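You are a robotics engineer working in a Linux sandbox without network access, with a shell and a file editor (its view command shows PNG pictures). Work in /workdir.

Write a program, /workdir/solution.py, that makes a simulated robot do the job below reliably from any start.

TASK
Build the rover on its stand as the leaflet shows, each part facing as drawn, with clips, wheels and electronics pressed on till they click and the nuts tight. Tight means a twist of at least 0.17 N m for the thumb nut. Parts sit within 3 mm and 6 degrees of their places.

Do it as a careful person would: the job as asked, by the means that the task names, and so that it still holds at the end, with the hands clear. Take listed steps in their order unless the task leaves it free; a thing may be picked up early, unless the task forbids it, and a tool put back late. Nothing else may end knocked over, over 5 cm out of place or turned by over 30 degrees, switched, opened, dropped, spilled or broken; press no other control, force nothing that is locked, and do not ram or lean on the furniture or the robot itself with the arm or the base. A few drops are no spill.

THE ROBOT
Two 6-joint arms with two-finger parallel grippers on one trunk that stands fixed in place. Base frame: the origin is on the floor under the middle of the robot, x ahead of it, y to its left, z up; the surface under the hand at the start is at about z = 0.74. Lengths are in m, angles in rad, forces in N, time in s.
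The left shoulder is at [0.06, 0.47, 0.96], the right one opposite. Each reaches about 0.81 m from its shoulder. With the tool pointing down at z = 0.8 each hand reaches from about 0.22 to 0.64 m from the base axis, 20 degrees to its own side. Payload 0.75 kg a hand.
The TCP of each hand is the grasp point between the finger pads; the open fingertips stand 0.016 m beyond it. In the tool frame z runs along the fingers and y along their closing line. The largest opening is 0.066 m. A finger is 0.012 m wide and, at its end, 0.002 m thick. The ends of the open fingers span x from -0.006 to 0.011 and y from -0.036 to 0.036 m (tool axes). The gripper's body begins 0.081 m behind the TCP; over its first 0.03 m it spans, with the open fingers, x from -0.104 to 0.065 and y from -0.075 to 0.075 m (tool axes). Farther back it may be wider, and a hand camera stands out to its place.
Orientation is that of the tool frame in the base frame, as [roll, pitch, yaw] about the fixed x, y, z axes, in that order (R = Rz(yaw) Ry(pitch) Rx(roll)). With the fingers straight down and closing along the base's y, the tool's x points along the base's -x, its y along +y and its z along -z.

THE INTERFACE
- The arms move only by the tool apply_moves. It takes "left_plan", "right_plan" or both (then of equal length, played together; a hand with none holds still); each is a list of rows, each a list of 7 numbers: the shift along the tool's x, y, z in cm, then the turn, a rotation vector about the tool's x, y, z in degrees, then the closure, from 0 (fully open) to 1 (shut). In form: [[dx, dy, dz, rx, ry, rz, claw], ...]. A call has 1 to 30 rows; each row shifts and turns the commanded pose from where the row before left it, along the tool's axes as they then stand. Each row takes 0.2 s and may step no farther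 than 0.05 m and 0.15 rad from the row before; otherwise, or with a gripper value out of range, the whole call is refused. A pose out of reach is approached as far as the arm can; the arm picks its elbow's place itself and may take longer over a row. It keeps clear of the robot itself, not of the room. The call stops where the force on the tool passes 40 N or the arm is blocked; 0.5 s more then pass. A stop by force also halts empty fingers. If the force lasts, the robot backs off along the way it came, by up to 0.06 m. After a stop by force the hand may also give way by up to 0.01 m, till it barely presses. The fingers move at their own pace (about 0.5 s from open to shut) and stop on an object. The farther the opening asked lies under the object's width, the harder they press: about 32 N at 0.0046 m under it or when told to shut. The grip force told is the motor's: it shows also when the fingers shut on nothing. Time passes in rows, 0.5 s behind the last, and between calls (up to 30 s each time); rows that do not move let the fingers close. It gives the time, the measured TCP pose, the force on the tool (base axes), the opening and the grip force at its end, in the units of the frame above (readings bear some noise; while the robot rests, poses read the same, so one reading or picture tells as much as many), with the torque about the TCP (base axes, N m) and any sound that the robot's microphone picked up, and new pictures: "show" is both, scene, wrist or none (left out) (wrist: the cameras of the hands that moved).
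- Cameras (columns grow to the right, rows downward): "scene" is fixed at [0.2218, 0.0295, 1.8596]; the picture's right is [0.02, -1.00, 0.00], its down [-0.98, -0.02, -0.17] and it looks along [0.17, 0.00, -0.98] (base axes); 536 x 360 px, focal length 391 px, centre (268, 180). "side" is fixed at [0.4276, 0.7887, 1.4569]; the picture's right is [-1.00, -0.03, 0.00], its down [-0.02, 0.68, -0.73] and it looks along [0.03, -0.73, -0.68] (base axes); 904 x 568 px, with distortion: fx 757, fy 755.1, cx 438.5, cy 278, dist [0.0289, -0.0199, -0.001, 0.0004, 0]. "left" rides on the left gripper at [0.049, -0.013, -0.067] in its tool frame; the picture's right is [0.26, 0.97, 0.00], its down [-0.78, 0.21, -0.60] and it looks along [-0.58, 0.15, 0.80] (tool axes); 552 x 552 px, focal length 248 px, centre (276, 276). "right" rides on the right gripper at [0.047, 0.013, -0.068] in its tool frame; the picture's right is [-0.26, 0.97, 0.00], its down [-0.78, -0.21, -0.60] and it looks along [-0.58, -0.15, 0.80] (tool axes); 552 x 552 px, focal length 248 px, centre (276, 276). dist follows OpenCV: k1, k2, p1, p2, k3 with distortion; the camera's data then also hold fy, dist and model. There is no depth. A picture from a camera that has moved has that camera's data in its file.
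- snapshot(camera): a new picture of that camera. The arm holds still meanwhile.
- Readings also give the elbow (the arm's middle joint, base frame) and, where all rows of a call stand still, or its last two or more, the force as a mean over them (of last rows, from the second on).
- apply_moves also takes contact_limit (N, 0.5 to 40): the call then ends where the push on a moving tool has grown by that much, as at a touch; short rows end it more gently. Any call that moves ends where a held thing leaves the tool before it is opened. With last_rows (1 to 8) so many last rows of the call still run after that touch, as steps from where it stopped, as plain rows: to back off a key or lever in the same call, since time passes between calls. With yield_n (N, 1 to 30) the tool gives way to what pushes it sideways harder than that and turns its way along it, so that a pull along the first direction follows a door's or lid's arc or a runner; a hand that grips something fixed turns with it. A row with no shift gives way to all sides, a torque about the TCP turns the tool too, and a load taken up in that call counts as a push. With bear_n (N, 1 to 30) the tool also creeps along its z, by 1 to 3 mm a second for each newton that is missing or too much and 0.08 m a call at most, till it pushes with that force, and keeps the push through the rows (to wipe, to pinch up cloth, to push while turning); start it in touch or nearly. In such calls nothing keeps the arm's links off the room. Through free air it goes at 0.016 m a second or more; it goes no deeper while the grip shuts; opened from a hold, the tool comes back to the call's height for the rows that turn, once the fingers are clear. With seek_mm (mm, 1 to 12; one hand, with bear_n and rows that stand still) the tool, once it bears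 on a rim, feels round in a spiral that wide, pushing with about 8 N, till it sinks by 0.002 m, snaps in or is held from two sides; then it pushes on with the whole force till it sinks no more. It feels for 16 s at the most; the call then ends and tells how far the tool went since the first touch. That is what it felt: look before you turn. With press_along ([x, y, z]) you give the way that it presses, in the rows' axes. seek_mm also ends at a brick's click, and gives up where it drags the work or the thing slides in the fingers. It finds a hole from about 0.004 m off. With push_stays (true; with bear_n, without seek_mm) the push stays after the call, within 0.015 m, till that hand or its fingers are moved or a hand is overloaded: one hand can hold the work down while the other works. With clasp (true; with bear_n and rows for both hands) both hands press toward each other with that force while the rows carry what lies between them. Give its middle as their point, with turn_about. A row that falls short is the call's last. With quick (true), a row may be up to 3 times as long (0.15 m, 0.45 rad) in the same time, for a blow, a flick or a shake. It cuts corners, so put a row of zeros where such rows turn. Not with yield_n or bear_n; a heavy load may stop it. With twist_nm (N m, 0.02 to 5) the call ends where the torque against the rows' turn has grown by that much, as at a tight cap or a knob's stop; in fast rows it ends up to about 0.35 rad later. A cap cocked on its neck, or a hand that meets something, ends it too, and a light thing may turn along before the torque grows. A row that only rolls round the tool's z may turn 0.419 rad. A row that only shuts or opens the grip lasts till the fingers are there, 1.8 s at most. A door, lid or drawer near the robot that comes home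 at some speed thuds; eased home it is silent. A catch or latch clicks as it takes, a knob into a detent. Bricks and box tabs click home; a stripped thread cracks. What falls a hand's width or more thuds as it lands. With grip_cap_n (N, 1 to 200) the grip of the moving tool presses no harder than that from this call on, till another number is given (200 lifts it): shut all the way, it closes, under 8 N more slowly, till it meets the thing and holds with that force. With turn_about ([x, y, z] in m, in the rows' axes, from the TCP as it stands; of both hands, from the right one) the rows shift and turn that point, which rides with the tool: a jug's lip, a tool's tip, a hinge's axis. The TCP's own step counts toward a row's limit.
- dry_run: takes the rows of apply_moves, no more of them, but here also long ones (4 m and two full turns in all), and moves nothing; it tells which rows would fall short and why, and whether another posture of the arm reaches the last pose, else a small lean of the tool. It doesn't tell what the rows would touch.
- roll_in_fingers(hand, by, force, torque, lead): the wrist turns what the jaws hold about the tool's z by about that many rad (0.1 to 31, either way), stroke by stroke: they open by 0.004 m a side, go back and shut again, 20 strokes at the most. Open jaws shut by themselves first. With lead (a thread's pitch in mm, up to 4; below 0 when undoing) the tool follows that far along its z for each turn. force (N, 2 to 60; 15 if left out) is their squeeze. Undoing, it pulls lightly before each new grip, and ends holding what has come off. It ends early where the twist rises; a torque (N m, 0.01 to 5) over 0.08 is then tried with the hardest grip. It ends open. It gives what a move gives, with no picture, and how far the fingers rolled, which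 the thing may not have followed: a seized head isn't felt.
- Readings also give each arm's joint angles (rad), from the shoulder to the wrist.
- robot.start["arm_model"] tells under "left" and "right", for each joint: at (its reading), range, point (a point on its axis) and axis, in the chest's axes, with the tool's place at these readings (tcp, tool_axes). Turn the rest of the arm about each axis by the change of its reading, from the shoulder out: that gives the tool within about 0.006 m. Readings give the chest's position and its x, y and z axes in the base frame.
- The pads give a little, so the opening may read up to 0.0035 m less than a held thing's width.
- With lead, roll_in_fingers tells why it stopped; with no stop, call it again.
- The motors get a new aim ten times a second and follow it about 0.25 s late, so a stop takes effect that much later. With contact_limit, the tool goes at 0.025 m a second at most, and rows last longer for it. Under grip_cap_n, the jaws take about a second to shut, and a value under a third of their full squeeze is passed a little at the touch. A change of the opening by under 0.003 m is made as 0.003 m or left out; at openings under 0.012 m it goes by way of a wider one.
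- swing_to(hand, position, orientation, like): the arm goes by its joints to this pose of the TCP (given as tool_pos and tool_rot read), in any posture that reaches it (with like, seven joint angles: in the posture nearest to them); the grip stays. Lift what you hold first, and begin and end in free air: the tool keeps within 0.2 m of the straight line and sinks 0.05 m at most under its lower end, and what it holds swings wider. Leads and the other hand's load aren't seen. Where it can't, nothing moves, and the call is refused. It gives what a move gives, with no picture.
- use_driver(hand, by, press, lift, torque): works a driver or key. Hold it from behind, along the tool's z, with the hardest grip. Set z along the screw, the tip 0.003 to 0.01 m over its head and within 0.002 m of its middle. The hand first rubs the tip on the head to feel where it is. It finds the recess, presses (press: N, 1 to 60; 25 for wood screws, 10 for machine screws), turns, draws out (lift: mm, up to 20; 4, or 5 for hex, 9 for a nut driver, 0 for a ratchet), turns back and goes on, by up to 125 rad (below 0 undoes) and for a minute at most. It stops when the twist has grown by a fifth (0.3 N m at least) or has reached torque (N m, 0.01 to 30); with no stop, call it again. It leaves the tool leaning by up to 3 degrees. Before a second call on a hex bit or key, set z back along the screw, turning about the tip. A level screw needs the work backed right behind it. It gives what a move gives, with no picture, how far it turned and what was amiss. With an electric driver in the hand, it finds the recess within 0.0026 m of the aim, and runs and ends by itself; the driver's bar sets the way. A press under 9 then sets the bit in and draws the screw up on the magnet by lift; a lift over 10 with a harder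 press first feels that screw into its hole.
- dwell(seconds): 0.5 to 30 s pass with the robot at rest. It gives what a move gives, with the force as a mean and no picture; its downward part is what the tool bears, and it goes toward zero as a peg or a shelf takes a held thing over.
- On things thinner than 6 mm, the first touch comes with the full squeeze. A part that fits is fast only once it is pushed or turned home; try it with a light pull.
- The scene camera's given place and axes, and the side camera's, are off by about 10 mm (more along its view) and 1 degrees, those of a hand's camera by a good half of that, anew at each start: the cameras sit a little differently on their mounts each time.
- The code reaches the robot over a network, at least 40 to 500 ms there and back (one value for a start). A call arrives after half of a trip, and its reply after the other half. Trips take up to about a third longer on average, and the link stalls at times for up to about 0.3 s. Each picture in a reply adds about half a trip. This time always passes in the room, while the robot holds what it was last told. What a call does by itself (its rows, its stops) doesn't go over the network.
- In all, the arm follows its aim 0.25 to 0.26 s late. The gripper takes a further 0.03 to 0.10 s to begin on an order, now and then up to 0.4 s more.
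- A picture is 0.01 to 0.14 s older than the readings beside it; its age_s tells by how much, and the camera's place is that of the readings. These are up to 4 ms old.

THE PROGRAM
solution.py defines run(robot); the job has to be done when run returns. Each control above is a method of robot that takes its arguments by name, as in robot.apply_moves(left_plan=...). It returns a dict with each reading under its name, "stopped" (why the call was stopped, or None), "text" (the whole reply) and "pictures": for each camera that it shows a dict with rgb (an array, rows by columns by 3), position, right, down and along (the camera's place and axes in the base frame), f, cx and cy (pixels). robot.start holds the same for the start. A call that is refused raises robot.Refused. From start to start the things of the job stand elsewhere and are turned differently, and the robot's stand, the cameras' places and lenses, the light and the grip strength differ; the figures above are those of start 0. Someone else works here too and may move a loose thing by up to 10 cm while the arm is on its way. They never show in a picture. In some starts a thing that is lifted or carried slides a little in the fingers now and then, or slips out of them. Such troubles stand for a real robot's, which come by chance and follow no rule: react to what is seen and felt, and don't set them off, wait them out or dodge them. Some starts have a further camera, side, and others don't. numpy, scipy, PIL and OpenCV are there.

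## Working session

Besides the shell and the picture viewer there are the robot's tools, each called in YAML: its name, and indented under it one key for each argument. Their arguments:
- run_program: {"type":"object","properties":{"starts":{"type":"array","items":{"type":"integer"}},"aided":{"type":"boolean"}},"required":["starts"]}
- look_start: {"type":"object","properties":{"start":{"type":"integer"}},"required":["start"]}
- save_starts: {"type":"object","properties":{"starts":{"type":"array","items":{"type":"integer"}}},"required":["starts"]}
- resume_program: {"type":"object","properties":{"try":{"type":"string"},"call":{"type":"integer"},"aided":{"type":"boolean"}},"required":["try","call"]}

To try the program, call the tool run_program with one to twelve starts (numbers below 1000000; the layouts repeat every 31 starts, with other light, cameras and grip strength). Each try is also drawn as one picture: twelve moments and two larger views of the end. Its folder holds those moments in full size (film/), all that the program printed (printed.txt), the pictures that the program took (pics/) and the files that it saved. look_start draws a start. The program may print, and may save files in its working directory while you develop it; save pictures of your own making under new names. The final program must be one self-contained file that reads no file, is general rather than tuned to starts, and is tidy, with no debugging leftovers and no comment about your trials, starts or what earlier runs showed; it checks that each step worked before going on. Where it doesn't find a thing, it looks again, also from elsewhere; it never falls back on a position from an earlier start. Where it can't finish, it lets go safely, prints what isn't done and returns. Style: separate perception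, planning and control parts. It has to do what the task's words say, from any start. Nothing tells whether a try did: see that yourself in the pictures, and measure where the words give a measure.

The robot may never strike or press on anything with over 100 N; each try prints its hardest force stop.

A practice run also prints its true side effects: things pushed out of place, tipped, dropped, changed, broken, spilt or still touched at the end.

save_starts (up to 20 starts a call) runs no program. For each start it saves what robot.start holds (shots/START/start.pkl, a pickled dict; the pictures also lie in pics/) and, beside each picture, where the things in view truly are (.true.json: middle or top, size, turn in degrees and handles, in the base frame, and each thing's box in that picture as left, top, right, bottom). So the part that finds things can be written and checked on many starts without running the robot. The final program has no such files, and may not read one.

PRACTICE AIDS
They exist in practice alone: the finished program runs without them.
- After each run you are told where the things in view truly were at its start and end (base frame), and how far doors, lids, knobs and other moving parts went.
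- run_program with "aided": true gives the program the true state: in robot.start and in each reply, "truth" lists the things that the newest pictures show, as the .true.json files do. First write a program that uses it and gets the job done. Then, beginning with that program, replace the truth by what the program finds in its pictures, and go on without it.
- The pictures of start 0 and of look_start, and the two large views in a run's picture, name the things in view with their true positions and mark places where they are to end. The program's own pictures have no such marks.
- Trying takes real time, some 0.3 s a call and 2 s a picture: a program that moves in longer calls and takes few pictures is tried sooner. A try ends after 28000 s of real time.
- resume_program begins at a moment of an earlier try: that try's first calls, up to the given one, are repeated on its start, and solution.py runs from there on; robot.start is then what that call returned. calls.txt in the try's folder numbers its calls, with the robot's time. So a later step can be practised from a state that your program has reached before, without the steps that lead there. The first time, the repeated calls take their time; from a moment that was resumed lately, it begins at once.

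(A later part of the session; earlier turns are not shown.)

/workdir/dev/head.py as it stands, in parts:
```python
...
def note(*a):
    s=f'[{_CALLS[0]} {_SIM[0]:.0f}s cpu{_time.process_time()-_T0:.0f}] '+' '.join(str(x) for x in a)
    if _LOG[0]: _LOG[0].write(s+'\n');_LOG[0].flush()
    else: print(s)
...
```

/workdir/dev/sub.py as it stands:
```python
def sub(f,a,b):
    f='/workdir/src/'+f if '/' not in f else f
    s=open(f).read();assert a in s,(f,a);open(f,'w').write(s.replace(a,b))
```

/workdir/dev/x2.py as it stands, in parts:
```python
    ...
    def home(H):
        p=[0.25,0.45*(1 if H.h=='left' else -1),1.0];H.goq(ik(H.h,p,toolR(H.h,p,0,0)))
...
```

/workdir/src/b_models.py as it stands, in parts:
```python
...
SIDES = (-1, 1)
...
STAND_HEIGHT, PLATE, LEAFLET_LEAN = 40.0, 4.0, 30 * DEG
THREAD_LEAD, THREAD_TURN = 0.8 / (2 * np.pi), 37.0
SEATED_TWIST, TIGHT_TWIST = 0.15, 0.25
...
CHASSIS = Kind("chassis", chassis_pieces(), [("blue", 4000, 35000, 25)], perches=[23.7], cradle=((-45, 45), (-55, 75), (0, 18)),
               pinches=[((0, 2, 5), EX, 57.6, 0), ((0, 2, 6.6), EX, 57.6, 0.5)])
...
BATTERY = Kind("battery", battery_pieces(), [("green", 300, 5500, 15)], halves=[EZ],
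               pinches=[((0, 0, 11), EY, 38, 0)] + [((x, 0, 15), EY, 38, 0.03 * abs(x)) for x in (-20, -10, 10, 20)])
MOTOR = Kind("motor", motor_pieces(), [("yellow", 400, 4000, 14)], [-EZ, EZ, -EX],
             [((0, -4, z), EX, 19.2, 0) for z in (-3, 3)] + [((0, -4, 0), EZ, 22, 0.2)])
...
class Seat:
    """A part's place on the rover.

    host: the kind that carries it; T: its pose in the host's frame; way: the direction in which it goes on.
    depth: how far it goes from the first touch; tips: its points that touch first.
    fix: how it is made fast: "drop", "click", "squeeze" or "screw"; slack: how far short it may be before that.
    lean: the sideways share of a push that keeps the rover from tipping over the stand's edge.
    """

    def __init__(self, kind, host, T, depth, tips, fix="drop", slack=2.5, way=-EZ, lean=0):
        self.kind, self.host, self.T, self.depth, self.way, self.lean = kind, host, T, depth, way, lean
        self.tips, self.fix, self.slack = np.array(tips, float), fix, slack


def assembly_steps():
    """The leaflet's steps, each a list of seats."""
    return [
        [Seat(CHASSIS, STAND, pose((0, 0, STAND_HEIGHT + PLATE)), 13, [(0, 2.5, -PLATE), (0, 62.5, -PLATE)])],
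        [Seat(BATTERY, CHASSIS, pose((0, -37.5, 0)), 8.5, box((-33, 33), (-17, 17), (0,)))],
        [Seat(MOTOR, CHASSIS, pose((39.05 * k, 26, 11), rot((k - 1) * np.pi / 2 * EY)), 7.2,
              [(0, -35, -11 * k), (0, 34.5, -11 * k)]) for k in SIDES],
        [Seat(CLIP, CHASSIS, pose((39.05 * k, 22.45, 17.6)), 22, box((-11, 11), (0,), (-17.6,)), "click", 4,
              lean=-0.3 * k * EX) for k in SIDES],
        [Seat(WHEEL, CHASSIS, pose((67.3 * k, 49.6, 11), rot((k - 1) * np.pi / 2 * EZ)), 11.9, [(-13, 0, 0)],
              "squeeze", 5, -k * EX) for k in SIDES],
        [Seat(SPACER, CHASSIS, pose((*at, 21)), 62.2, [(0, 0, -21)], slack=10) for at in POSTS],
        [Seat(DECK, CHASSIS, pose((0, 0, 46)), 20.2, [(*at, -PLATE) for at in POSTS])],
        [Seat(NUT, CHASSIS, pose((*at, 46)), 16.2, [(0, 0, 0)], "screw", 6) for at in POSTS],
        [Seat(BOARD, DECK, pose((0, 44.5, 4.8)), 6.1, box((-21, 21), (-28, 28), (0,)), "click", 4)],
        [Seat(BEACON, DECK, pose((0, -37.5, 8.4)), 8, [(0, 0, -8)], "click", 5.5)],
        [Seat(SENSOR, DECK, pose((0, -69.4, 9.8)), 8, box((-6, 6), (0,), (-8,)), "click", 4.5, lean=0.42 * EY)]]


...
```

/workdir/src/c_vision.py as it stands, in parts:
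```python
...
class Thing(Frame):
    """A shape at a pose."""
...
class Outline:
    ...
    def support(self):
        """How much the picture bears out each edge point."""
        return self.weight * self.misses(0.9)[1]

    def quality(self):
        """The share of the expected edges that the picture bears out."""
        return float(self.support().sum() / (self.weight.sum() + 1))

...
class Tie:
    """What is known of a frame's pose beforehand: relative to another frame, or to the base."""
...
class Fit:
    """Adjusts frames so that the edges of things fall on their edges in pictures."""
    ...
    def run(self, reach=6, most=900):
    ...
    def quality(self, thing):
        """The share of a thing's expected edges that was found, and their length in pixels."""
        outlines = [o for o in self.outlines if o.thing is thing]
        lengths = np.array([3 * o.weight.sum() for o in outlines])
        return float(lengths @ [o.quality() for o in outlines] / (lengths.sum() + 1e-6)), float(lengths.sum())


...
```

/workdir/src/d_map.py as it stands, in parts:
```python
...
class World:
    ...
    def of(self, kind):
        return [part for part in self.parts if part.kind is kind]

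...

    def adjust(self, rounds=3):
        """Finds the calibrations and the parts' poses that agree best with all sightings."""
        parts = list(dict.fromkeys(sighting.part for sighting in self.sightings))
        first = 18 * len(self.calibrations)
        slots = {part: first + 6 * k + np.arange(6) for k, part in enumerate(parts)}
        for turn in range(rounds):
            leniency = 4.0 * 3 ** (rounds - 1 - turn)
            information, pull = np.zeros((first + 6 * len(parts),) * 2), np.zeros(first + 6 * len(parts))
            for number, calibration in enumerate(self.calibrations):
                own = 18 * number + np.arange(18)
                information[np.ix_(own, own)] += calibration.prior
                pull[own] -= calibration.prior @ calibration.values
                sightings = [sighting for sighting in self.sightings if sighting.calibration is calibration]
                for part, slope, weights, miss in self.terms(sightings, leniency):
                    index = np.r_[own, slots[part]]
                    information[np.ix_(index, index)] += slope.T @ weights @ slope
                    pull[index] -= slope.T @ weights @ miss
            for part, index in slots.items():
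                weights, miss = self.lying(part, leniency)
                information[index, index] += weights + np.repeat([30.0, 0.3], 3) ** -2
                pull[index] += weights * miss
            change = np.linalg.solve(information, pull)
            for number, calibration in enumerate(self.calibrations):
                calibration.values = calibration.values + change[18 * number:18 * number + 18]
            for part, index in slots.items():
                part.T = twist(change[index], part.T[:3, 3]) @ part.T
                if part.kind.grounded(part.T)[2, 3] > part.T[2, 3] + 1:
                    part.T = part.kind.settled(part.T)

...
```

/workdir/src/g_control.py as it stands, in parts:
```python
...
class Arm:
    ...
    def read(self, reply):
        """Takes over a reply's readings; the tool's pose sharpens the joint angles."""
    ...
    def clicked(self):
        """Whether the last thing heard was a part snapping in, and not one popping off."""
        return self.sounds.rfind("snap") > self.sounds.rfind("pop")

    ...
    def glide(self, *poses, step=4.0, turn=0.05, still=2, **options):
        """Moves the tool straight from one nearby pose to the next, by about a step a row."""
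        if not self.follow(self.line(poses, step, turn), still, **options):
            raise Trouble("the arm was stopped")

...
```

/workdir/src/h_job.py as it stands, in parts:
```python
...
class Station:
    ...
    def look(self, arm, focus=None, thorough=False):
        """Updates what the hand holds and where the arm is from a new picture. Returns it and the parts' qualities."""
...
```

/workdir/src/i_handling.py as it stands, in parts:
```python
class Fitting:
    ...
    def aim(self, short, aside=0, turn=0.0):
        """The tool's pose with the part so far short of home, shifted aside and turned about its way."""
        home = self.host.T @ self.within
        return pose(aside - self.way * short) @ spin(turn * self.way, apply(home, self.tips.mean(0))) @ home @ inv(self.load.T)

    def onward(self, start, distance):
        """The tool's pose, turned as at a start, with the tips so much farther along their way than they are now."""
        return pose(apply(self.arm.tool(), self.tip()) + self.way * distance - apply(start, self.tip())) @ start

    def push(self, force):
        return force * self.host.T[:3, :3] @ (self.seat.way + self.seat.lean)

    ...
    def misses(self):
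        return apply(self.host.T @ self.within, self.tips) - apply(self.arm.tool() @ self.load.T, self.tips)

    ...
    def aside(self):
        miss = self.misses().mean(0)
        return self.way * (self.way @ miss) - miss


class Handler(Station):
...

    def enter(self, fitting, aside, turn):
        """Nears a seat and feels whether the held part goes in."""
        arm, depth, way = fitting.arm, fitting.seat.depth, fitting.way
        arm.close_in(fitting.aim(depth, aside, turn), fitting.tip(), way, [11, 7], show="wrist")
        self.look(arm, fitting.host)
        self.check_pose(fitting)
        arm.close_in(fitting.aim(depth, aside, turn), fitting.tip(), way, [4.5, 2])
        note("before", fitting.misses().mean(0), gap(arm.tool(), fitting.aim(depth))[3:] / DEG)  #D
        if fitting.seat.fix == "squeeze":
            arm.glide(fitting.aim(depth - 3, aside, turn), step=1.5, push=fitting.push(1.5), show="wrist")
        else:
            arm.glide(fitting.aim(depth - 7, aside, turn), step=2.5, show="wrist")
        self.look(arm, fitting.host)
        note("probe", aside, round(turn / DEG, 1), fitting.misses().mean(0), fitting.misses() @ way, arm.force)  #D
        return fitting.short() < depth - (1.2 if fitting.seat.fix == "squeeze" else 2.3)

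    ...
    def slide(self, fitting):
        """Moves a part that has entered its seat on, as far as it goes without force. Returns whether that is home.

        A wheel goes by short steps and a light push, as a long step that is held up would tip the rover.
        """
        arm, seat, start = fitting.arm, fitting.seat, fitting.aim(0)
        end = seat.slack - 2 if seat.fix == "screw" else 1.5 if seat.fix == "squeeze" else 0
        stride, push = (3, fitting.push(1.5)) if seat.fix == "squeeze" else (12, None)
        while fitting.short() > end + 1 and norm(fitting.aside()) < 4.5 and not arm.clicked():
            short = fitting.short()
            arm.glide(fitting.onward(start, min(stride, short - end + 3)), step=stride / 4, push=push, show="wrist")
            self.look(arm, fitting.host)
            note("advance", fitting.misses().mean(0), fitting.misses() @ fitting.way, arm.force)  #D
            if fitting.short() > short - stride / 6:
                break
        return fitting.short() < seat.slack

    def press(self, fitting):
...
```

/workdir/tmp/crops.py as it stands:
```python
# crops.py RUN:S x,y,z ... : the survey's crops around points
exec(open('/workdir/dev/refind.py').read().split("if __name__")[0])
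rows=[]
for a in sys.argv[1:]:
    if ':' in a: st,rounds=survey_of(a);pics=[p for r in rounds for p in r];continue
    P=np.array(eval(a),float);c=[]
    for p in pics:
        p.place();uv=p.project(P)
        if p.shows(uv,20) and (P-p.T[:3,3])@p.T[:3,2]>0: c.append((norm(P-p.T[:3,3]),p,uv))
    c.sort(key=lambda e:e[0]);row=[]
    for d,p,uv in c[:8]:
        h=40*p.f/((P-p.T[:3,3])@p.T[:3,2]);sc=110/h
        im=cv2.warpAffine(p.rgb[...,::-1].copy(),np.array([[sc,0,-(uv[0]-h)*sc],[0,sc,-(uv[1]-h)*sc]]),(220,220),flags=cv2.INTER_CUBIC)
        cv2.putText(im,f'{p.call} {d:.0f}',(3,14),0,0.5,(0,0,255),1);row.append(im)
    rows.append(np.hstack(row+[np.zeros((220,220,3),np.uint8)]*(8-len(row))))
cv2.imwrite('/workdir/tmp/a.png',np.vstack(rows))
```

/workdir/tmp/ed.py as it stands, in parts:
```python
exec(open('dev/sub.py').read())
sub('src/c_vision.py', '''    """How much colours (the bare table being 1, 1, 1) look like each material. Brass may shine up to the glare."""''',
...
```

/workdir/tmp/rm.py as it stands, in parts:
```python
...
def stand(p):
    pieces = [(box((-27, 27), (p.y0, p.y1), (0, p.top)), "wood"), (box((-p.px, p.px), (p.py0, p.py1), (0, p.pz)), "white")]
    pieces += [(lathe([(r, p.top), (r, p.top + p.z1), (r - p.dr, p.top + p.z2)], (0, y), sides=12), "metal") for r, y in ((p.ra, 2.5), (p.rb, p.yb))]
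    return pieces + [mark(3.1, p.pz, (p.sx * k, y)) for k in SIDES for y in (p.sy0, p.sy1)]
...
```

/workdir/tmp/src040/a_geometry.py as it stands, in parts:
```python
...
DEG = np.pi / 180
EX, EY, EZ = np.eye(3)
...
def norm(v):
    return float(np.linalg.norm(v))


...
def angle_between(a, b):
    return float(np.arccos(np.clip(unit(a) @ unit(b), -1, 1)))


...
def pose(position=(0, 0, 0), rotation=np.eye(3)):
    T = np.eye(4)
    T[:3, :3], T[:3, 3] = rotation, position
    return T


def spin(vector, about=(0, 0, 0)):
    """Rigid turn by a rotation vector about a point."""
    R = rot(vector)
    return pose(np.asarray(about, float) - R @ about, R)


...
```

```bash
cd /workdir && python3 - <<'E'
exec(open('dev/sub.py').read())
sub('src/b_models.py','''    depth: how far it goes from the first touch; tips: its points that touch first.
''','''    depth: how far it goes from the first touch; rim: the same from the last edge that can hold it up.
    tips: its points that touch first.
''')
sub('src/b_models.py','''way=-EZ, lean=0):
        self.kind, self.host, self.T, self.depth, self.way, self.lean = kind, host, T, depth, way, lean
        self.tips, self.fix, self.slack = np.array(tips, float), fix, slack
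''','''way=-EZ, lean=0, rim=None):
        self.kind, self.host, self.T, self.depth, self.way, self.lean = kind, host, T, depth, way, lean
        self.tips, self.fix, self.slack, self.rim = np.array(tips, float), fix, slack, rim or depth
''')
sub('src/b_models.py','pose((0, -37.5, 0)), 8.5,','pose((0, -37.5, 0)), 8.8,')
sub('src/b_models.py','''np.pi / 2 * EY)), 7.2,
              [(0, -35, -11 * k), (0, 34.5, -11 * k)]) for k in SIDES],''','''np.pi / 2 * EY)), 10.7,
              [(0, -35, -11 * k), (0, 34.5, -11 * k)], rim=7.8) for k in SIDES],''')
sub('src/b_models.py','''THREAD_LEAD, THREAD_TURN''','''STAND_EDGES = [((27, 0, -PLATE), EY), ((-27, 0, -PLATE), -EY), ((0, -45.5, -PLATE), EX)]
THREAD_LEAD, THREAD_TURN''')
sub('src/d_map.py','''    def adjust(self, rounds=3):''','''    def tipped(self, picture):
        """Whether a picture shows the chassis tipped over an edge of the stand."""
        chassis, outlines = self.of(CHASSIS)[0], []
        others = [part for part in self.parts if part is not chassis]
        for T in [np.eye(4)] + [spin(angle * DEG * axis, edge) for edge, axis in STAND_EDGES for angle in (4, 8, 13)]:
            trial = Thing(chassis.shape, chassis.T @ T)
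            outlines += Fit([(picture, trial)], [Tie(trial, 1.5, 2 * DEG)], others).run(5, 400).outlines
        best = max(outlines, key=lambda outline: outline.support().sum())
        note("tipped", round(angle_between(best.thing.T[:3, 2], chassis.T[:3, 2]) / DEG, 1), round(best.quality(), 2))  #D
        return best.quality() > 0.3 and angle_between(best.thing.T[:3, 2], chassis.T[:3, 2]) > 1.8 * DEG

    def adjust(self, rounds=3):''')
sub('src/i_handling.py','''    def enter(self, fitting, aside, turn):
        """Nears a seat and feels whether the held part goes in."""
        arm, depth, way = fitting.arm, fitting.seat.depth, fitting.way
''','''    def gauge(self, fitting):
        """Looks how far the held part is from home. One that tips the rover by a shallow seat's rim has not got in at all."""
        picture = self.look(fitting.arm, fitting.host)[0]
        if fitting.seat.kind in (BATTERY, MOTOR) and self.world.tipped(picture):
            return fitting.seat.depth
        return fitting.short()

    def enter(self, fitting, aside, turn):
        """Nears a seat and feels whether the held part goes in."""
        arm, depth, rim, way = fitting.arm, fitting.seat.depth, fitting.seat.rim, fitting.way
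''')
sub('src/i_handling.py','''            arm.glide(fitting.aim(depth - 3, aside, turn), step=1.5, push=fitting.push(1.5), show="wrist")
        else:
            arm.glide(fitting.aim(depth - 7, aside, turn), step=2.5, show="wrist")
        self.look(arm, fitting.host)
''','''            arm.glide(fitting.aim(rim - 3, aside, turn), step=1.5, push=fitting.push(1.5), show="wrist")
        else:
            arm.glide(fitting.aim(rim - 7, aside, turn), step=2.5, show="wrist")
        short = self.gauge(fitting)
''')
sub('src/i_handling.py','''        return fitting.short() < depth - (1.2''','''        return short < rim - (1.2''')
sub('src/i_handling.py','''        while fitting.short() > end + 1 and norm(fitting.aside()) < 4.5 and not arm.clicked():
            short = fitting.short()
            arm.glide(fitting.onward(start, min(stride, short - end + 3)), step=stride / 4, push=push, show="wrist")
            self.look(arm, fitting.host)
            note("advance", fitting.misses().mean(0), fitting.misses() @ fitting.way, arm.force)  #D
            if fitting.short() > short - stride / 6:
                break
        return fitting.short() < seat.slack
''','''        short, before = fitting.short(), np.inf
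        while end + 1 < short < before - stride / 6 and norm(fitting.aside()) < 4.5 and not arm.clicked():
            arm.glide(fitting.onward(start, min(stride, short - end + 3)), step=stride / 4, push=push, show="wrist")
            short, before = self.gauge(fitting), short
            note("advance", fitting.misses().mean(0), fitting.misses() @ fitting.way, arm.force)  #D
        return short < seat.slack
''')
E
tmp/lg.sh 42:64 | grep -n -A60 -m1 "plan wheel" | cut -c1-170 | head -70
```

```text
141:[360] plan wheel 4.3 | l w26 [416. 257. 776.] tilt 10 | l w26 [579. 18. 794.] tilt 40 
142-[363] pinpoint wheel 1.0 0.4
143-[367] reached [ 0.68 0.42 -0.08]
144-[368] settle 0.89 [-0.41 -0.64 -0.18 -0.13 -0.16 -0.05] pinch at [ 2.31 0. 11.45]
145-[375] before [ 1.42 -13.28 0.86] [-0.15 -0.13 0.34]
146-[376] probe [0. 0. 0.] 0.0 [-0.31 -8.9 0.15] [8.9] [-6.96 8.73 1.25]
147-[377] advance [-2.16 -9.04 1.05] [9.04] [-4.59 6.22 2.36]
148-[382] before [ -0.45 -13.27 -0.13] [0.08 0.27 0.03]
149-[383] probe [0. 0. 0.] 0.0 [ 0.89 -9.72 0.07] [9.72] [-2.49 2.63 1.83]
150-[384] advance [-0.23 -9.23 0.42] [9.23] [-0.19 -0.41 1.84]
151-[389] before [ 0.22 -13.83 -2.03] [ 0.22 -0.05 0.26]
152-[390] probe [0. 0. 1.5] 0.0 [ 0.61 -9.24 -0.48] [9.24] [-11.69 14.44 2.08]
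153-[391] advance [-0.87 -9.35 0.4 ] [9.35] [-9.84 12.79 2.57]
154-[396] before [ -1.77 -13.8 -1.09] [ 0.03 0.22 -0.06]
155-[397] probe [1.3 0. 0.75] 0.0 [-0.77 -9.1 -1.14] [9.1] [-6.33 7.77 2.85]
156-[398] advance [-2.47 -9.18 0.64] [9.17] [-8.49 11.45 1.25]
157-[403] before [ 0.51 -13.56 1.58] [-0.07 0. -0.1 ]
158-[404] probe [-0. -0. -1.5] -0.0 [ 0.44 -9.57 1.75] [9.57] [-7.2 8.91 2.65]
159-[405] advance [-1.52 -9.33 2.92] [9.33] [-0.62 0.95 2.92]
160-[410] before [ 1.95 -12.6 -0.57] [0.12 0.01 0.01]
161-[411] probe [-1.3 -0. 0.75] 0.0 [ 0.76 -9.21 0.26] [9.21] [-12.02 15.76 2.04]
162-[412] advance [-1.35 -9.33 2. ] [9.33] [-9.73 12.63 2.17]
163-[417] before [ -1.67 -14.48 1.22] [ 0.04 -0.08 0.08]
164-[418] probe [ 1.3 0. -0.75] 0.0 [-1.4 -9.33 0.97] [9.33] [-3.53 4.11 2.38]
165-[419] advance [-2.8 -9.26 2.34] [9.26] [-7.33 9.5 2.3 ]
166-[424] before [ 1.79 -13.78 0.1 ] [-0.15 0.08 0.09]
167-[425] probe [-1.3 -0. -0.75] -0.0 [ 1.39 -9.33 0.91] [9.33] [-1.62 1.89 1.92]
168-[426] advance [-0.3 -9.28 1.21] [9.28] [-5.31 6.12 2.43]
169-[431] before [ 0.05 -14.27 -2.81] [-0.26 -0.07 -0.06]
170-[432] probe [0. 0.01 3. ] 0.0 [ 0.61 -9.32 -1.88] [9.32] [-4.68 6.51 1.2 ]
171-[433] advance [-0.18 -9.27 -1.41] [9.26] [-9.08 11.26 1.84]
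172-[438] before [ -1.41 -14.5 -1.44] [-0.01 -0.12 -0.05]
173-[439] probe [1.77 0.01 2.42] 0.0 [-2.86 -9.24 -2.67] [9.23] [-1.45 1.5 1.87]
174-[440] advance [-4.46 -9.08 -1.82] [9.08] [-5. 5.56 1.8 ]
175-[445] before [ 1.41 -14.13 -2.83] [ 0.26 -0.01 -0.1 ]
176-[446] probe [-1.76 0. 2.43] -0.0 [ 1.97 -9.3 -1.38] [9.3] [-6.78 8.21 1.84]
177-[447] advance [-0.31 -9.29 0.96] [9.29] [ 5.3 -5.7 0.6]
178-[452] before [ 0.09 -13.26 3.17] [-0. -0.03 0.04]
179-[453] probe [-0. -0.01 -3. ] 0.0 [-0.32 -9.17 3.92] [9.17] [-10.56 13.49 1.96]
180-[454] advance [-2.15 -9.17 5.28] [9.17] [ 0.99 -1.38 1.61]
181-[459] before [ -1.77 -14.63 3.13] [-0.27 0.1 -0.13]
182-[460] probe [ 1.76 -0. -2.43] 0.0 [-1.57 -9.25 3.22] [9.26] [-7.06 9.08 2.14]
183-[461] advance [-3.72 -9.18 3.38] [9.18] [-0.08 0.71 2.29]
184-[466] before [ 2.36 -13.11 2.81] [-0.12 0.04 -0. ]
185-[467] probe [-1.77 -0.01 -2.42] -0.0 [ 1.45 -9.79 3.37] [9.8] [-7.37 9.53 1.66]
186-[468] advance [ 0.52 -9.37 3.7 ] [9.37] [-3.09 3.66 2.34]
187-[473] before [ -2.25 -14.19 -0.58] [ 0.13 0.03 -0.08]
188-[474] probe [2.85 0.01 0.92] 0.0 [-3.08 -9.26 -1.05] [9.25] [-6.31 7.37 2.72]
189-[475] advance [-4.65 -8.98 0.03] [8.97] [-13.15 16.33 1.98]
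190-[480] before [ 2.97 -14.04 -1.4 ] [ 0.13 -0.02 -0.02]
191-[481] probe [-2.85 -0. 0.93] 0.0 [ 2.35 -9.31 0.37] [9.31] [-9.31 12.2 2.16]
192-[482] advance [ 0.61 -9.26 0.34] [9.26] [-2.3 2.9 1.9]
193-[487] before [ -2.93 -13.61 0.69] [0.12 0. 0.19]
194-[488] probe [ 2.85 0. -0.93] -0.0 [-3.05 -9.08 2.1 ] [9.08] [-11.9 15.54 1.92]
195-[489] advance [-5.05 -9.11 3.59] [9.11] [-3.2 4.91 1.63]
196-[494] before [ 2.84 -13.92 0.8 ] [ 0.17 -0.02 0.18]
197-[495] probe [-2.85 -0.01 -0.92] 0.0 [ 2.9 -9.28 1.89] [9.29] [-7.31 9.26 1.96]
198-[496] advance [ 1.05 -9.31 3.41] [9.32] [-7.46 9.08 2.74]
199-[499] TROUBLE the wheel does not go home in its seat
200-[500] plan wheel 8.2 | l w26 [400. 120. 772.] tilt 1 | l w26 [400. 120. 772.] tilt 1 | l w26 [579. 18. 794.] tilt 40 
201-[507] pinpoint wheel 1.02 0.6
```

```bash
cd /workdir && python3 tmp/lk.py 42:64 371,376,377,453 "(0,40,552,520,1.6,2)"; grep -a -E "^\[(37[0-7]) " runs/042_start64/log.txt | cut -c1-250
```

```text
[371 1006s cpu108] load wheel 0.88 [-0.1   0.02 -0.17 -0.01 -0.11 -0.04] free [-0.17  0.03 -0.36 -0.05 -0.54 -0.05] 0.88
[371 1006s cpu108] observe leafl:0.97(-0.6,-0.8,0.5) stand:0.54(-0.1,0.7,0.9) deck :0.77(-1.4,0.6,1.3) thumb:0.86(-0.5,2.2,2.3) *chass:0.54(-0.2,1.2,0.7) motor:0.87(0.5,1.1,0.8) motor:0.83(-1.0,2.0,1.9) clip:0.88(-0.2,0.8,0.7) low [] local [ 0.57 -0.
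[373 1009s cpu108] load wheel 0.86 [-0.08 -0.06 -0.22 -0.01 -0.12 -0.05] free [-0.12 -0.07 -0.54 -0.06 -0.54 -0.05] 0.86
[373 1009s cpu108] observe leafl:0.97(-0.8,-1.0,0.3) stand:0.62(-0.1,0.7,0.8) thumb:0.79(-0.9,1.5,1.6) *chass:0.57(-0.4,1.2,0.6) motor:0.88(0.3,1.4,0.9) motor:0.81(-1.3,2.6,2.2) clip:0.80(-0.2,-1.2,-0.7) low [] local [ 0.96 -1.25  0.68 -2.02 -1.61  7
[375 1012s cpu108] before [  1.42 -13.28   0.86] [-0.15 -0.13  0.34]
[376 1015s cpu108] load wheel 0.77 [-0.09 -0.05 -0.2  -0.05 -0.12 -0.06] free [-0.14 -0.02 -0.5  -0.15 -0.76 -0.11] 0.77
[376 1015s cpu108] observe leafl:0.98(-0.7,-0.0,0.2) deck :0.77(-1.4,0.9,1.3) thumb:0.87(-0.4,2.5,2.5) *chass:0.55(-0.3,1.6,0.7) motor:0.90(-0.6,2.0,0.8) motor:0.79(-0.6,3.0,2.3) clip:0.89(0.3,1.2,0.6) low [('stand', 0.36)] local [ 1.47 -1.65  1.02 -
[376 1015s cpu108] probe [0. 0. 0.] 0.0 [-0.31 -8.9   0.15] [8.9] [-6.96  8.73  1.25]
[377 1019s cpu108] load wheel 0.75 [-0.1  -0.07 -0.18 -0.07 -0.12 -0.04] free [-0.16 -0.03 -0.45 -0.17 -0.66 -0.1 ] 0.75
[377 1019s cpu109] observe leafl:0.98(-0.4,-0.4,0.2) thumb:0.86(-0.6,2.3,2.6) *chass:0.54(-0.3,0.9,0.7) motor:0.90(-1.1,1.7,1.1) motor:0.84(-0.3,2.5,2.3) clip:0.86(0.3,0.8,0.7) low [('stand', 0.37)] local [ 1.51 -1.82  1.08 -4.85  0.09  5.72]
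[377 1019s cpu109] advance [-2.16 -9.04  1.05] [9.04] [-4.59  6.22  2.36]
```

View /workdir/tmp/a.png

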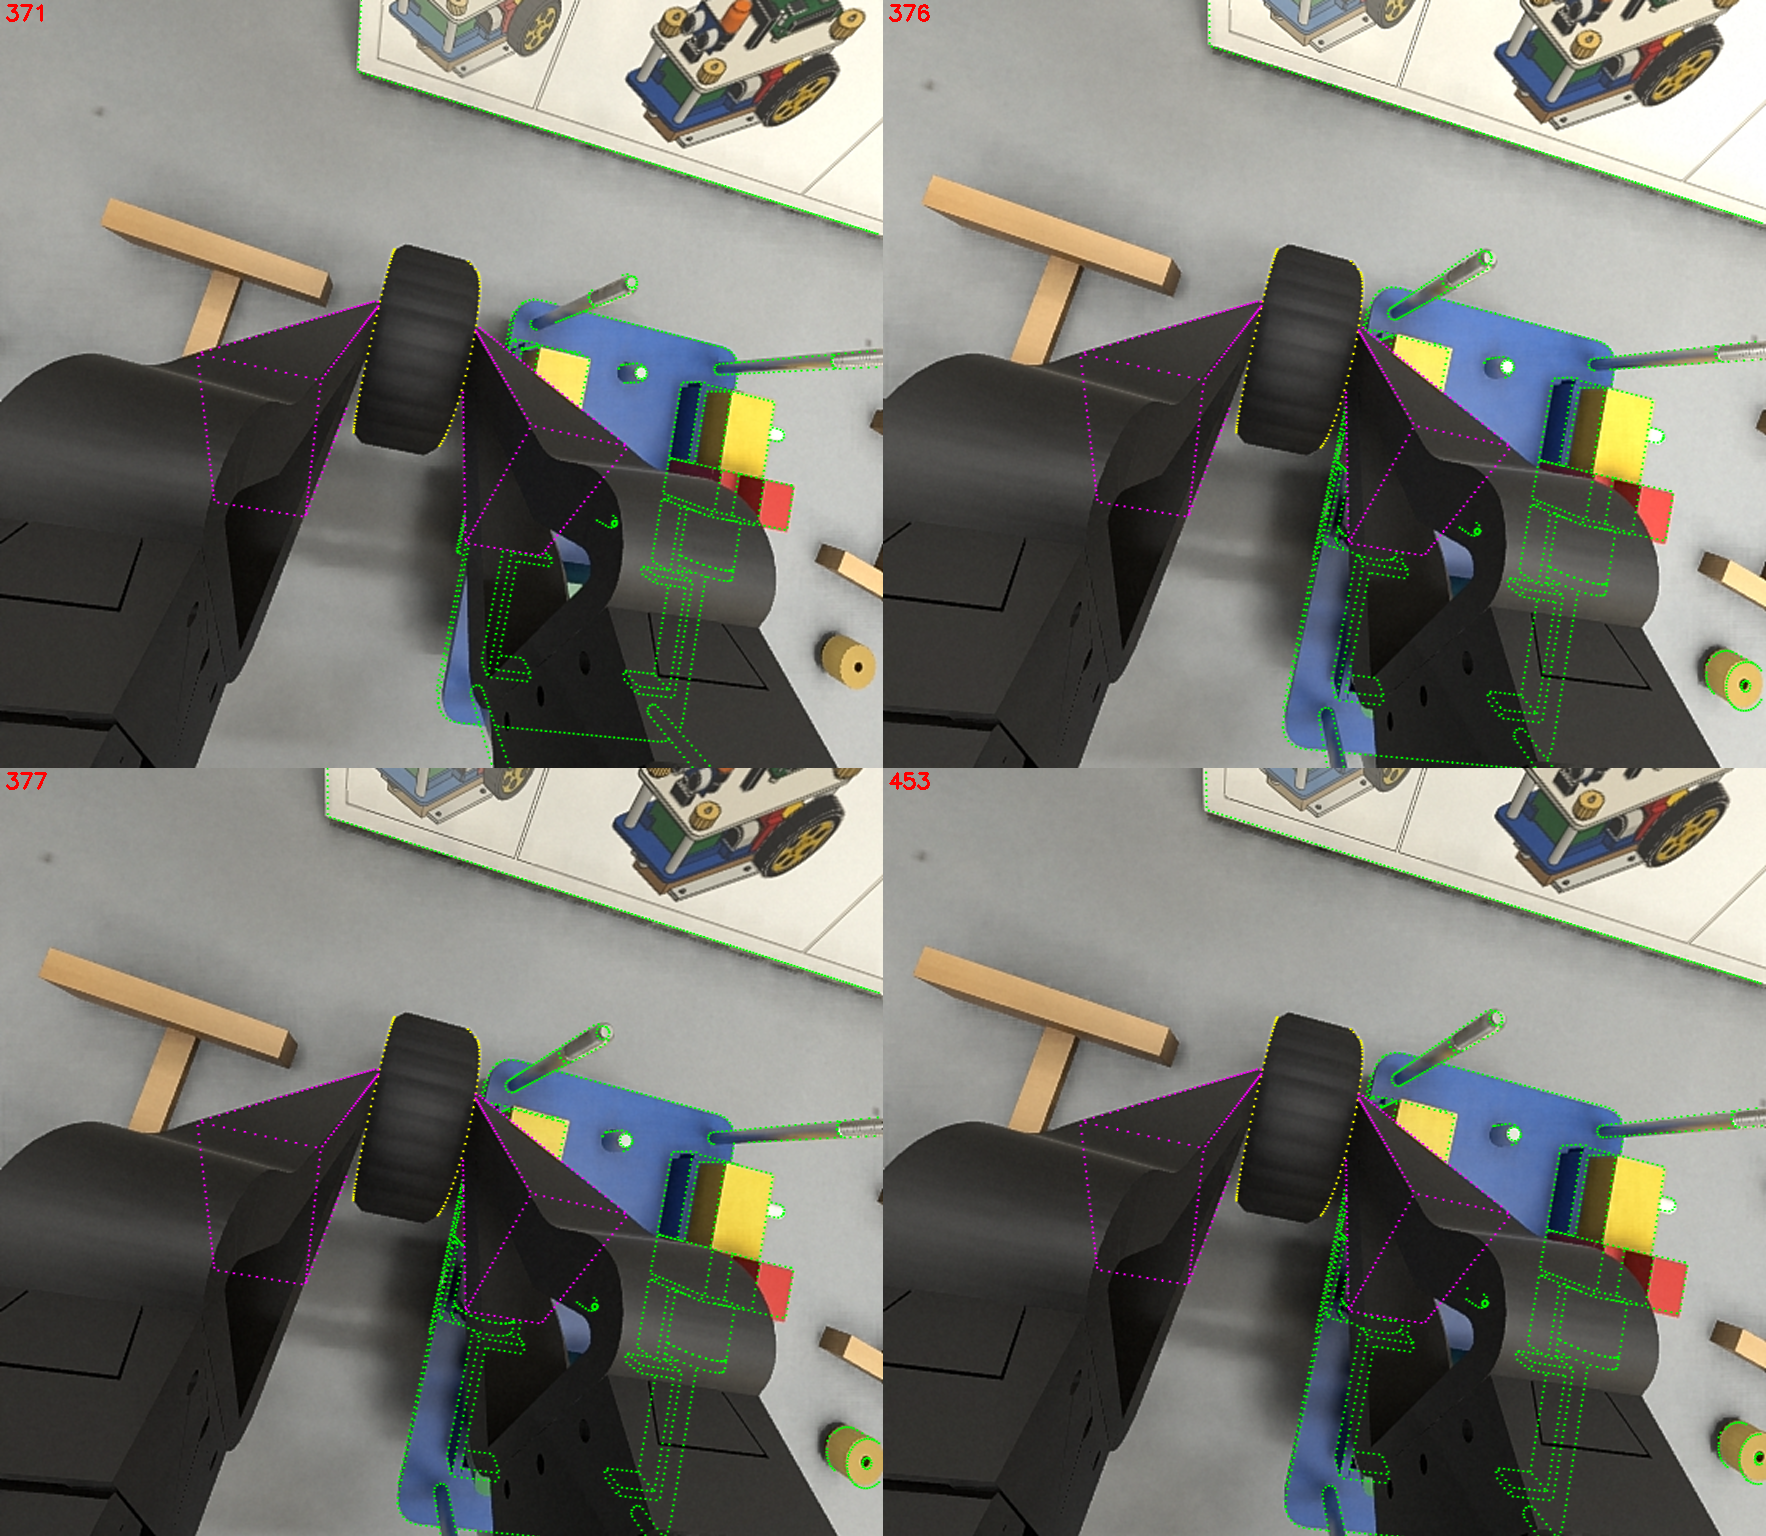

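```bash
cd /workdir && grep -a -E "spoked|found wheel" runs/042_start64/log.txt | cut -c1-200; grep -a -h "spoked" runs/04*/log.txt | sed -E 's/.*spoked//' | tr '\n' ';' | cut -c1-1500; echo; grep -n -B3 -A28 "def spoke\|spoked" src/e_finder.py | sed -n 1,75p; python3 tmp/crops.py 42:64 416,257,776
```

```text
[43 152s cpu40] spoked side 1.06
[43 152s cpu41] spoked side 0.0
[43 152s cpu41] found wheel 0.75 [416.17 256.64 776.25]
[43 152s cpu41] found wheel 0.63 [ 411.74 -376.06  776.55]
[1675 4044s cpu267] spoked side 0.0
[1675 4044s cpu267] found wheel 0.76 [360.86  24.68 772.38]
 side 0.42; side 0.37; side 0.39; side -0.13; side 0.19; side 0.17; side 0.0; side 0.31; side -1.07; side -0.51; side -1.89; side -0.13; side 0.08; side 0.02; side -0.11; side 0.46; side -1.57; side 0.44; side 0.03; side 0.05; side 0.0; side -0.11; side 0.08; side 0.11; side -0.19; side 1.29; side 0.0; side -0.04; side 0.11; side -0.39; side 0.07; side -0.93; side 0.0; side -0.63; side -0.25; side -0.42; side 0.07; side 0.07; side 0.0; side 0.02; side 0.21; side 0.06; side 0.1; side 1.12; side -0.39; side 1.1; side -0.21; side 1.1; side 0.49; side 0.95; side -0.32; side 0.09; side -0.38; side 0.69; side -0.36; side 0.36; side 0.37; side 0.53; side 0.2; side 0.55; side 0.57; side 1.12; side 0.32; side 0.83; side 0.0; side 0.36; side -0.39; side 0.4; side 0.55; side 0.42; side 0.09; side -0.64; side -0.2; side 0.23; side 1.06; side 0.0; side 0.0; side 1.2; side -0.68; side 0.7; side 0.54; side -0.76; side 0.69; side 0.2; side 0.28; side 0.31; side -0.3; side -0.69; side 0.87; side 0.32; side 1.01; side 0.96; side -0.37; side 1.1; side 0.3; side 0.57; side 0.12; side 0.22; side 0.1; side 0.54;

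60-    return quality
61-
62-
63:def spoked_side(wheel, pictures):
64-    """Above 0 if the pictures show the wheel's dark cut-outs on its +x side and none on the other one."""
65-    a, votes = np.arange(48) * np.pi / 24, 0.0
66-    for picture, side in itertools.product(pictures, SIDES):
67-        ring = apply(wheel.T, along("x", 15.8 * np.cos(a), 15.8 * np.sin(a), 12.8 * side))
68-        to_eye, uv = picture.T[:3, 3] - ring.mean(0), picture.project(ring)
69-        facing = side * wheel.T[:3, 0] @ unit(to_eye)
70-        if facing > 0.2 and picture.shows(uv).all():
71-            colours = picture.sample(uv[None])[0]
72-            yellow = colours[:, :2].mean(1) - colours[:, 2]
73-            ripple = abs(yellow @ np.exp(6j * a)) / (np.abs(yellow).sum() + 0.1)
74-            votes += side * facing / norm(to_eye) * (ripple - 0.12)
75:    note("spoked side", round(votes * 1000, 2))  #D
76-    return votes
77-
78-
79-def lying_spacer(pictures, spot):
80-    """How clearly pictures show a spacer lying near a place, by the bright streak along its top, and that part."""
81-    offsets, best = np.indices((101, 101)).T - 50, (-np.inf, None)
82-    points = np.dstack([spot[:2] + offsets, np.full((101, 101), TABLE_Z + 11.5)])
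83-    shown = np.array([picture.shows(picture.project(points)) for picture in pictures])
84-    levels = np.array([np.log(picture.sample(picture.project(points)).min(-1) + 0.1) for picture in pictures])
85-    level = ((levels * shown).sum(0) / (shown.sum(0) + 1e-6)).astype(np.float32)
86-    for yaw in range(0, 180, 3):
87-        turned = cv2.warpAffine(level, cv2.getRotationMatrix2D((50, 50), yaw, 1), (101, 101), borderMode=cv2.BORDER_REPLICATE)
88-        strip = cv2.blur(turned, (9, 3))
89-        streak = strip - np.maximum(np.roll(strip, 6, 0), np.roll(strip, -6, 0))
90-        inside = np.array([np.roll(streak, shift, 1) for shift in (-16, -8, 0, 8, 16)])
91-        beyond = np.maximum(np.roll(streak, 27, 1), np.roll(streak, -27, 1))
92-        score = ((inside.min(0) + inside.mean(0)) / 2 - np.maximum(beyond, 0))[36:65, 36:65]
93-        if score.max() > best[0]:
94-            v, u = np.unravel_index(score.argmax(), score.shape)
95-            best = (score.max(), pose([*spot[:2], 0], rot(yaw * DEG * EZ)) @ pose((u - 14, v - 14, TABLE_Z + 6), rot(np.pi / 2 * EY)))
96-    return best[0], Part(SPACER, best[1])
97-
98-
99-class Finder:
100-    """Finds loose parts in a set of wrist pictures: patches of colour suggest places, models confirm them."""
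101-
102-    def __init__(self, world, pictures):
103-        self.world, self.pictures = world, pictures
--
178-            results.append((self.rating(fit, part) + streak - 0.15, part))
179-        note("examine", kind.name, spot, len(views), np.array([r[0] for r in results[1:]]))  #D
180-        quality, part = max(results, key=lambda entry: entry[0])
181:        if part and kind is WHEEL and spoked_side(part, self.best_views(part, 8)) < 0:
182-            part.T = part.T @ spin(np.pi * EZ)
183-        return quality, part
184-
185-    @staticmethod
186-    def tie(part):
187-        if part.kind is DECK:
188-            return Tie(part, (5, 5, 6), (5 * DEG, 5 * DEG, 0.1))
189-        return Tie(part, (4, 4, 2 if part.kind is SPACER else 0.7), (0.7 * DEG, 0.7 * DEG, 0.15))
190-
191-    @staticmethod
192-    def rating(fit, part):
193-        quality, length = fit.quality(part)
194-        return quality * length / (length + 40)
195-
196-    def behind_leaflet(self, part):
197-        """Whether what seems to be a part can only be a drawing."""
198-        x, y, z = apply(inv(self.world.of(LEAFLET)[0].T), part.middle())
199-        return abs(y) < 210 and x > z * np.tan(LEAFLET_LEAN) - 4
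200-
201-    def find(self, kind, count):
202-        """Adds up to so many parts of a kind to the map."""
203-        found, seeds = [], self.seeds(kind)
204-        for support, spot in seeds[:count + (2 if kind in HOLDERS else int(300 / (kind.shape.radius ** 0.5 * 5)))]:
205-            sure = [entry for entry in found if entry[0] > 0.5]
206-            if len(sure) >= count and (kind not in (BATTERY, BOARD) or support < 0.5 * sure[0][1]):
207-                break
```

View /workdir/tmp/a.png

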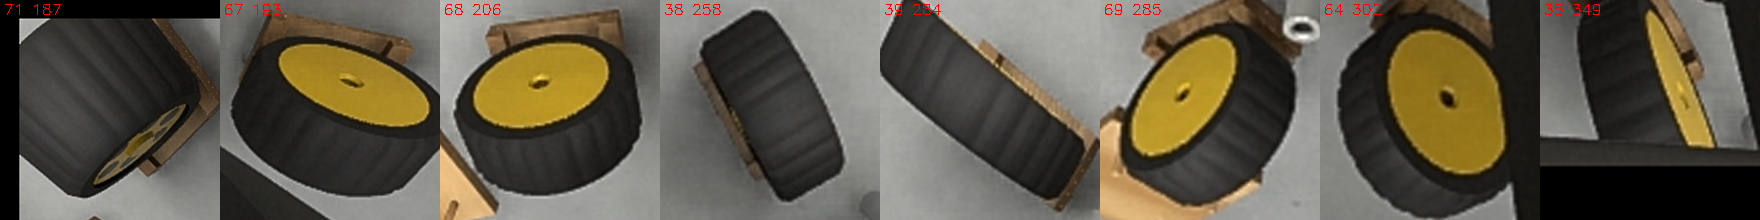

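```bash
cd /workdir && cat tmp/crops.py; sed -n 99,183p src/e_finder.py; sed -n 201,241p src/e_finder.py
```

```text
# crops.py RUN:S x,y,z ... : the survey's crops around points
exec(open('/workdir/dev/refind.py').read().split("if __name__")[0])
rows=[]
for a in sys.argv[1:]:
    if ':' in a: st,rounds=survey_of(a);pics=[p for r in rounds for p in r];continue
    P=np.array(eval(a),float);c=[]
    for p in pics:
        p.place();uv=p.project(P)
        if p.shows(uv,20) and (P-p.T[:3,3])@p.T[:3,2]>0: c.append((norm(P-p.T[:3,3]),p,uv))
    c.sort(key=lambda e:e[0]);row=[]
    for d,p,uv in c[:8]:
        h=40*p.f/((P-p.T[:3,3])@p.T[:3,2]);sc=110/h
        im=cv2.warpAffine(p.rgb[...,::-1].copy(),np.array([[sc,0,-(uv[0]-h)*sc],[0,sc,-(uv[1]-h)*sc]]),(220,220),flags=cv2.INTER_CUBIC)
        cv2.putText(im,f'{p.call} {d:.0f}',(3,14),0,0.5,(0,0,255),1);row.append(im)
    rows.append(np.hstack(row+[np.zeros((220,220,3),np.uint8)]*(8-len(row))))
cv2.imwrite('/workdir/tmp/a.png',np.vstack(rows))
class Finder:
    """Finds loose parts in a set of wrist pictures: patches of colour suggest places, models confirm them."""

    def __init__(self, world, pictures):
        self.world, self.pictures = world, pictures
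        self.masks = {picture: self.classify(picture) for picture in pictures}

    @staticmethod
    def classify(picture):
        """A bit for each material that a pixel may show. Metal: all that stands out; hole: small, enclosed dark spots."""
        colours = picture.levels / picture.SCALE
        likely = likeness(colours, picture.glare) > 0.35
        likely[..., MATERIAL["black"]] &= on_table(picture.on_level(np.indices(picture.size).T, TABLE_Z))
        level = np.clip(colours.min(-1) * 128, 0, 255).astype(np.uint8)
        around = cv2.medianBlur(level, 25).astype(np.float32)
        odd = (np.abs(level - around) > 0.11 * around + 2).astype(np.uint8)
        likely[..., MATERIAL["metal"]] = cv2.morphologyEx(odd, cv2.MORPH_CLOSE, np.ones((5, 5), np.uint8))
        grey, rims = colours.mean(-1), []
        for a in np.arange(12) * np.pi / 6:
            spoke = cv2.line(np.zeros((13, 13), np.uint8), (6, 6), (round(6 + 6 * np.cos(a)), round(6 + 6 * np.sin(a))), 1)
            rims.append(cv2.dilate(grey, spoke))
        rim = np.min(rims, axis=0)
        likely[..., MATERIAL["hole"]] = (grey < 0.8 * rim) & (rim > 0.7)
        return (likely @ (1 << np.arange(len(MATERIALS)))).astype(np.uint16)

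    def unexplained(self, picture, material):
        parts = [part for part in self.world.parts if material in ("wood", "metal") or part.kind not in HOLDERS + [STAND]]
        free = (picture.hidden | picture.cover(parts, 2)) == 0
        return free & (self.masks[picture] >> MATERIAL[material] & 1 > 0)

    def seeds(self, kind):
        """Places where several pictures show a patch that could be of this kind, the likeliest first."""
        seeds = []
        for material, least, most, height in kind.clues:
            spots = np.vstack([blobs(picture, self.unexplained(picture, material), height, least, most)
                               for picture in self.pictures])
            radius, worth = (7, 2) if material == "hole" else (8 + 0.4 * kind.shape.radius, 1)
            while len(spots):
                near = np.linalg.norm(spots[:, None] - spots, axis=-1) < radius
                group = near[near.sum(1).argmax()]
                seeds.append((1 + worth * (int(group.sum()) - 1), np.median(spots[group], axis=0)))
                spots = spots[~group]
        return sorted(seeds, key=lambda seed: -seed[0])

    def best_views(self, part, count):
        """The pictures that show a part largest and least hidden."""
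        worth = []
        for picture in self.pictures:
            seen, eye = picture.share_seen(part), picture.T[:3, 3]
            if seen > 0.3:
                points = apply(part.T, part.shape.points[::len(part.shape.points) // 12])
                hits = cast([other for other in self.world.parts if other is not part], eye, unit(points - eye))[0]
                seen *= (hits > np.linalg.norm(points - eye, axis=1)).mean()
                worth.append((seen ** 2 / norm(part.middle() - eye), picture))
        worth.sort(key=lambda entry: -entry[0])
        return [picture for value, picture in worth[:count] if value > 0.25 * worth[0][0]]

    def examine(self, kind, spot):
        """The quality and the part that best explain a place."""
        views = self.best_views(Part(kind, placed(kind.stances()[0], *spot[:2], 0)), 5)
        poses = [placed(T, *spot[:2], 0) for T in kind.stances() if kind is not SPACER or abs(T[2, 2]) > 0.5]
        guesses = []
        for picture in views[:2]:
            ranked = match_poses(picture, kind.shape, poses, 8 + 0.22 * kind.shape.radius, self.world.parts)
            for _, T in distinct(kind, ranked, 4):
                part = Part(kind, T)
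                fit = Fit([(view, part) for view in views[:3]], [self.tie(part)], self.world.parts)
                fit.run(12 if kind is DECK else 5, 130)
                guesses.append((self.rating(fit, part), part.T))
        results, guesses = [(0.0, None)], distinct(kind, sorted(guesses, key=lambda entry: -entry[0]), 3)
        for (_, T), leaning in [*((guess, False) for guess in guesses), *((guess, True) for guess in guesses)]:
            if not leaning or 0.15 < max(entry[0] for entry in results) < 0.45 and kind in KIT:
                part = Part(kind, T)
                tie = Tie(part, 5, 15 * DEG) if leaning else self.tie(part)
                fit = Fit([(view, part) for view in views], [tie], self.world.parts).run(9 if leaning else 3, 400)
                results.append((self.rating(fit, part) - 0.07 * leaning, part))
        if kind is SPACER and views:
            streak, part = lying_spacer(views, spot)
            fit = Fit([(view, part) for view in views], [Tie(part, (1, 1, 0.3), (0.01, 0.01, 0.02))], self.world.parts).run(3, 400)
            results.append((self.rating(fit, part) + streak - 0.15, part))
        note("examine", kind.name, spot, len(views), np.array([r[0] for r in results[1:]]))  #D
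        quality, part = max(results, key=lambda entry: entry[0])
        if part and kind is WHEEL and spoked_side(part, self.best_views(part, 8)) < 0:
            part.T = part.T @ spin(np.pi * EZ)
        return quality, part
    def find(self, kind, count):
        """Adds up to so many parts of a kind to the map."""
        found, seeds = [], self.seeds(kind)
        for support, spot in seeds[:count + (2 if kind in HOLDERS else int(300 / (kind.shape.radius ** 0.5 * 5)))]:
            sure = [entry for entry in found if entry[0] > 0.5]
            if len(sure) >= count and (kind not in (BATTERY, BOARD) or support < 0.5 * sure[0][1]):
                break
            if any(norm((part.middle() - spot)[:2]) < 0.8 * kind.shape.radius for _, _, part in found):
                continue
            quality, part = self.examine(kind, spot)
            if quality > 0.4 and not self.behind_leaflet(part):
                found.append((quality, support, part))
        added = []
        for quality, _, part in sorted(found, key=lambda entry: -entry[0]):
            if len(added) < count and Room(self.world.obstacles(clutter=False)).around(part.solid()) > -3:
                note("found", kind.name, round(quality, 2), part.middle())  #D
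                added.append(part)
                self.world.add(part)
        return added

    def tighten(self, parts=None, reach=4):
        """Lets all pictures correct the map and the calibrations."""
        self.world.sightings = [s for s in self.world.sightings if not any(s.reading is p.reading for p in self.pictures)]
        for picture in self.pictures:
            picture.place()
            self.world.register(picture, reach, parts, reach / 3)
        self.world.adjust()
        for picture in self.pictures:
            picture.place()


def distinct(kind, ranked, count):
    """The first few ranked poses that differ from each other."""
    chosen = []
    for score, T in ranked:
        misses = [gap(kind.nearest(T, other), other) for _, other in chosen]
        if all(norm(miss[:3]) > 4 or norm(miss[3:]) > 25 * DEG for miss in misses):
            chosen.append((score, T))
        if len(chosen) == count:
            break
    return chosen
```

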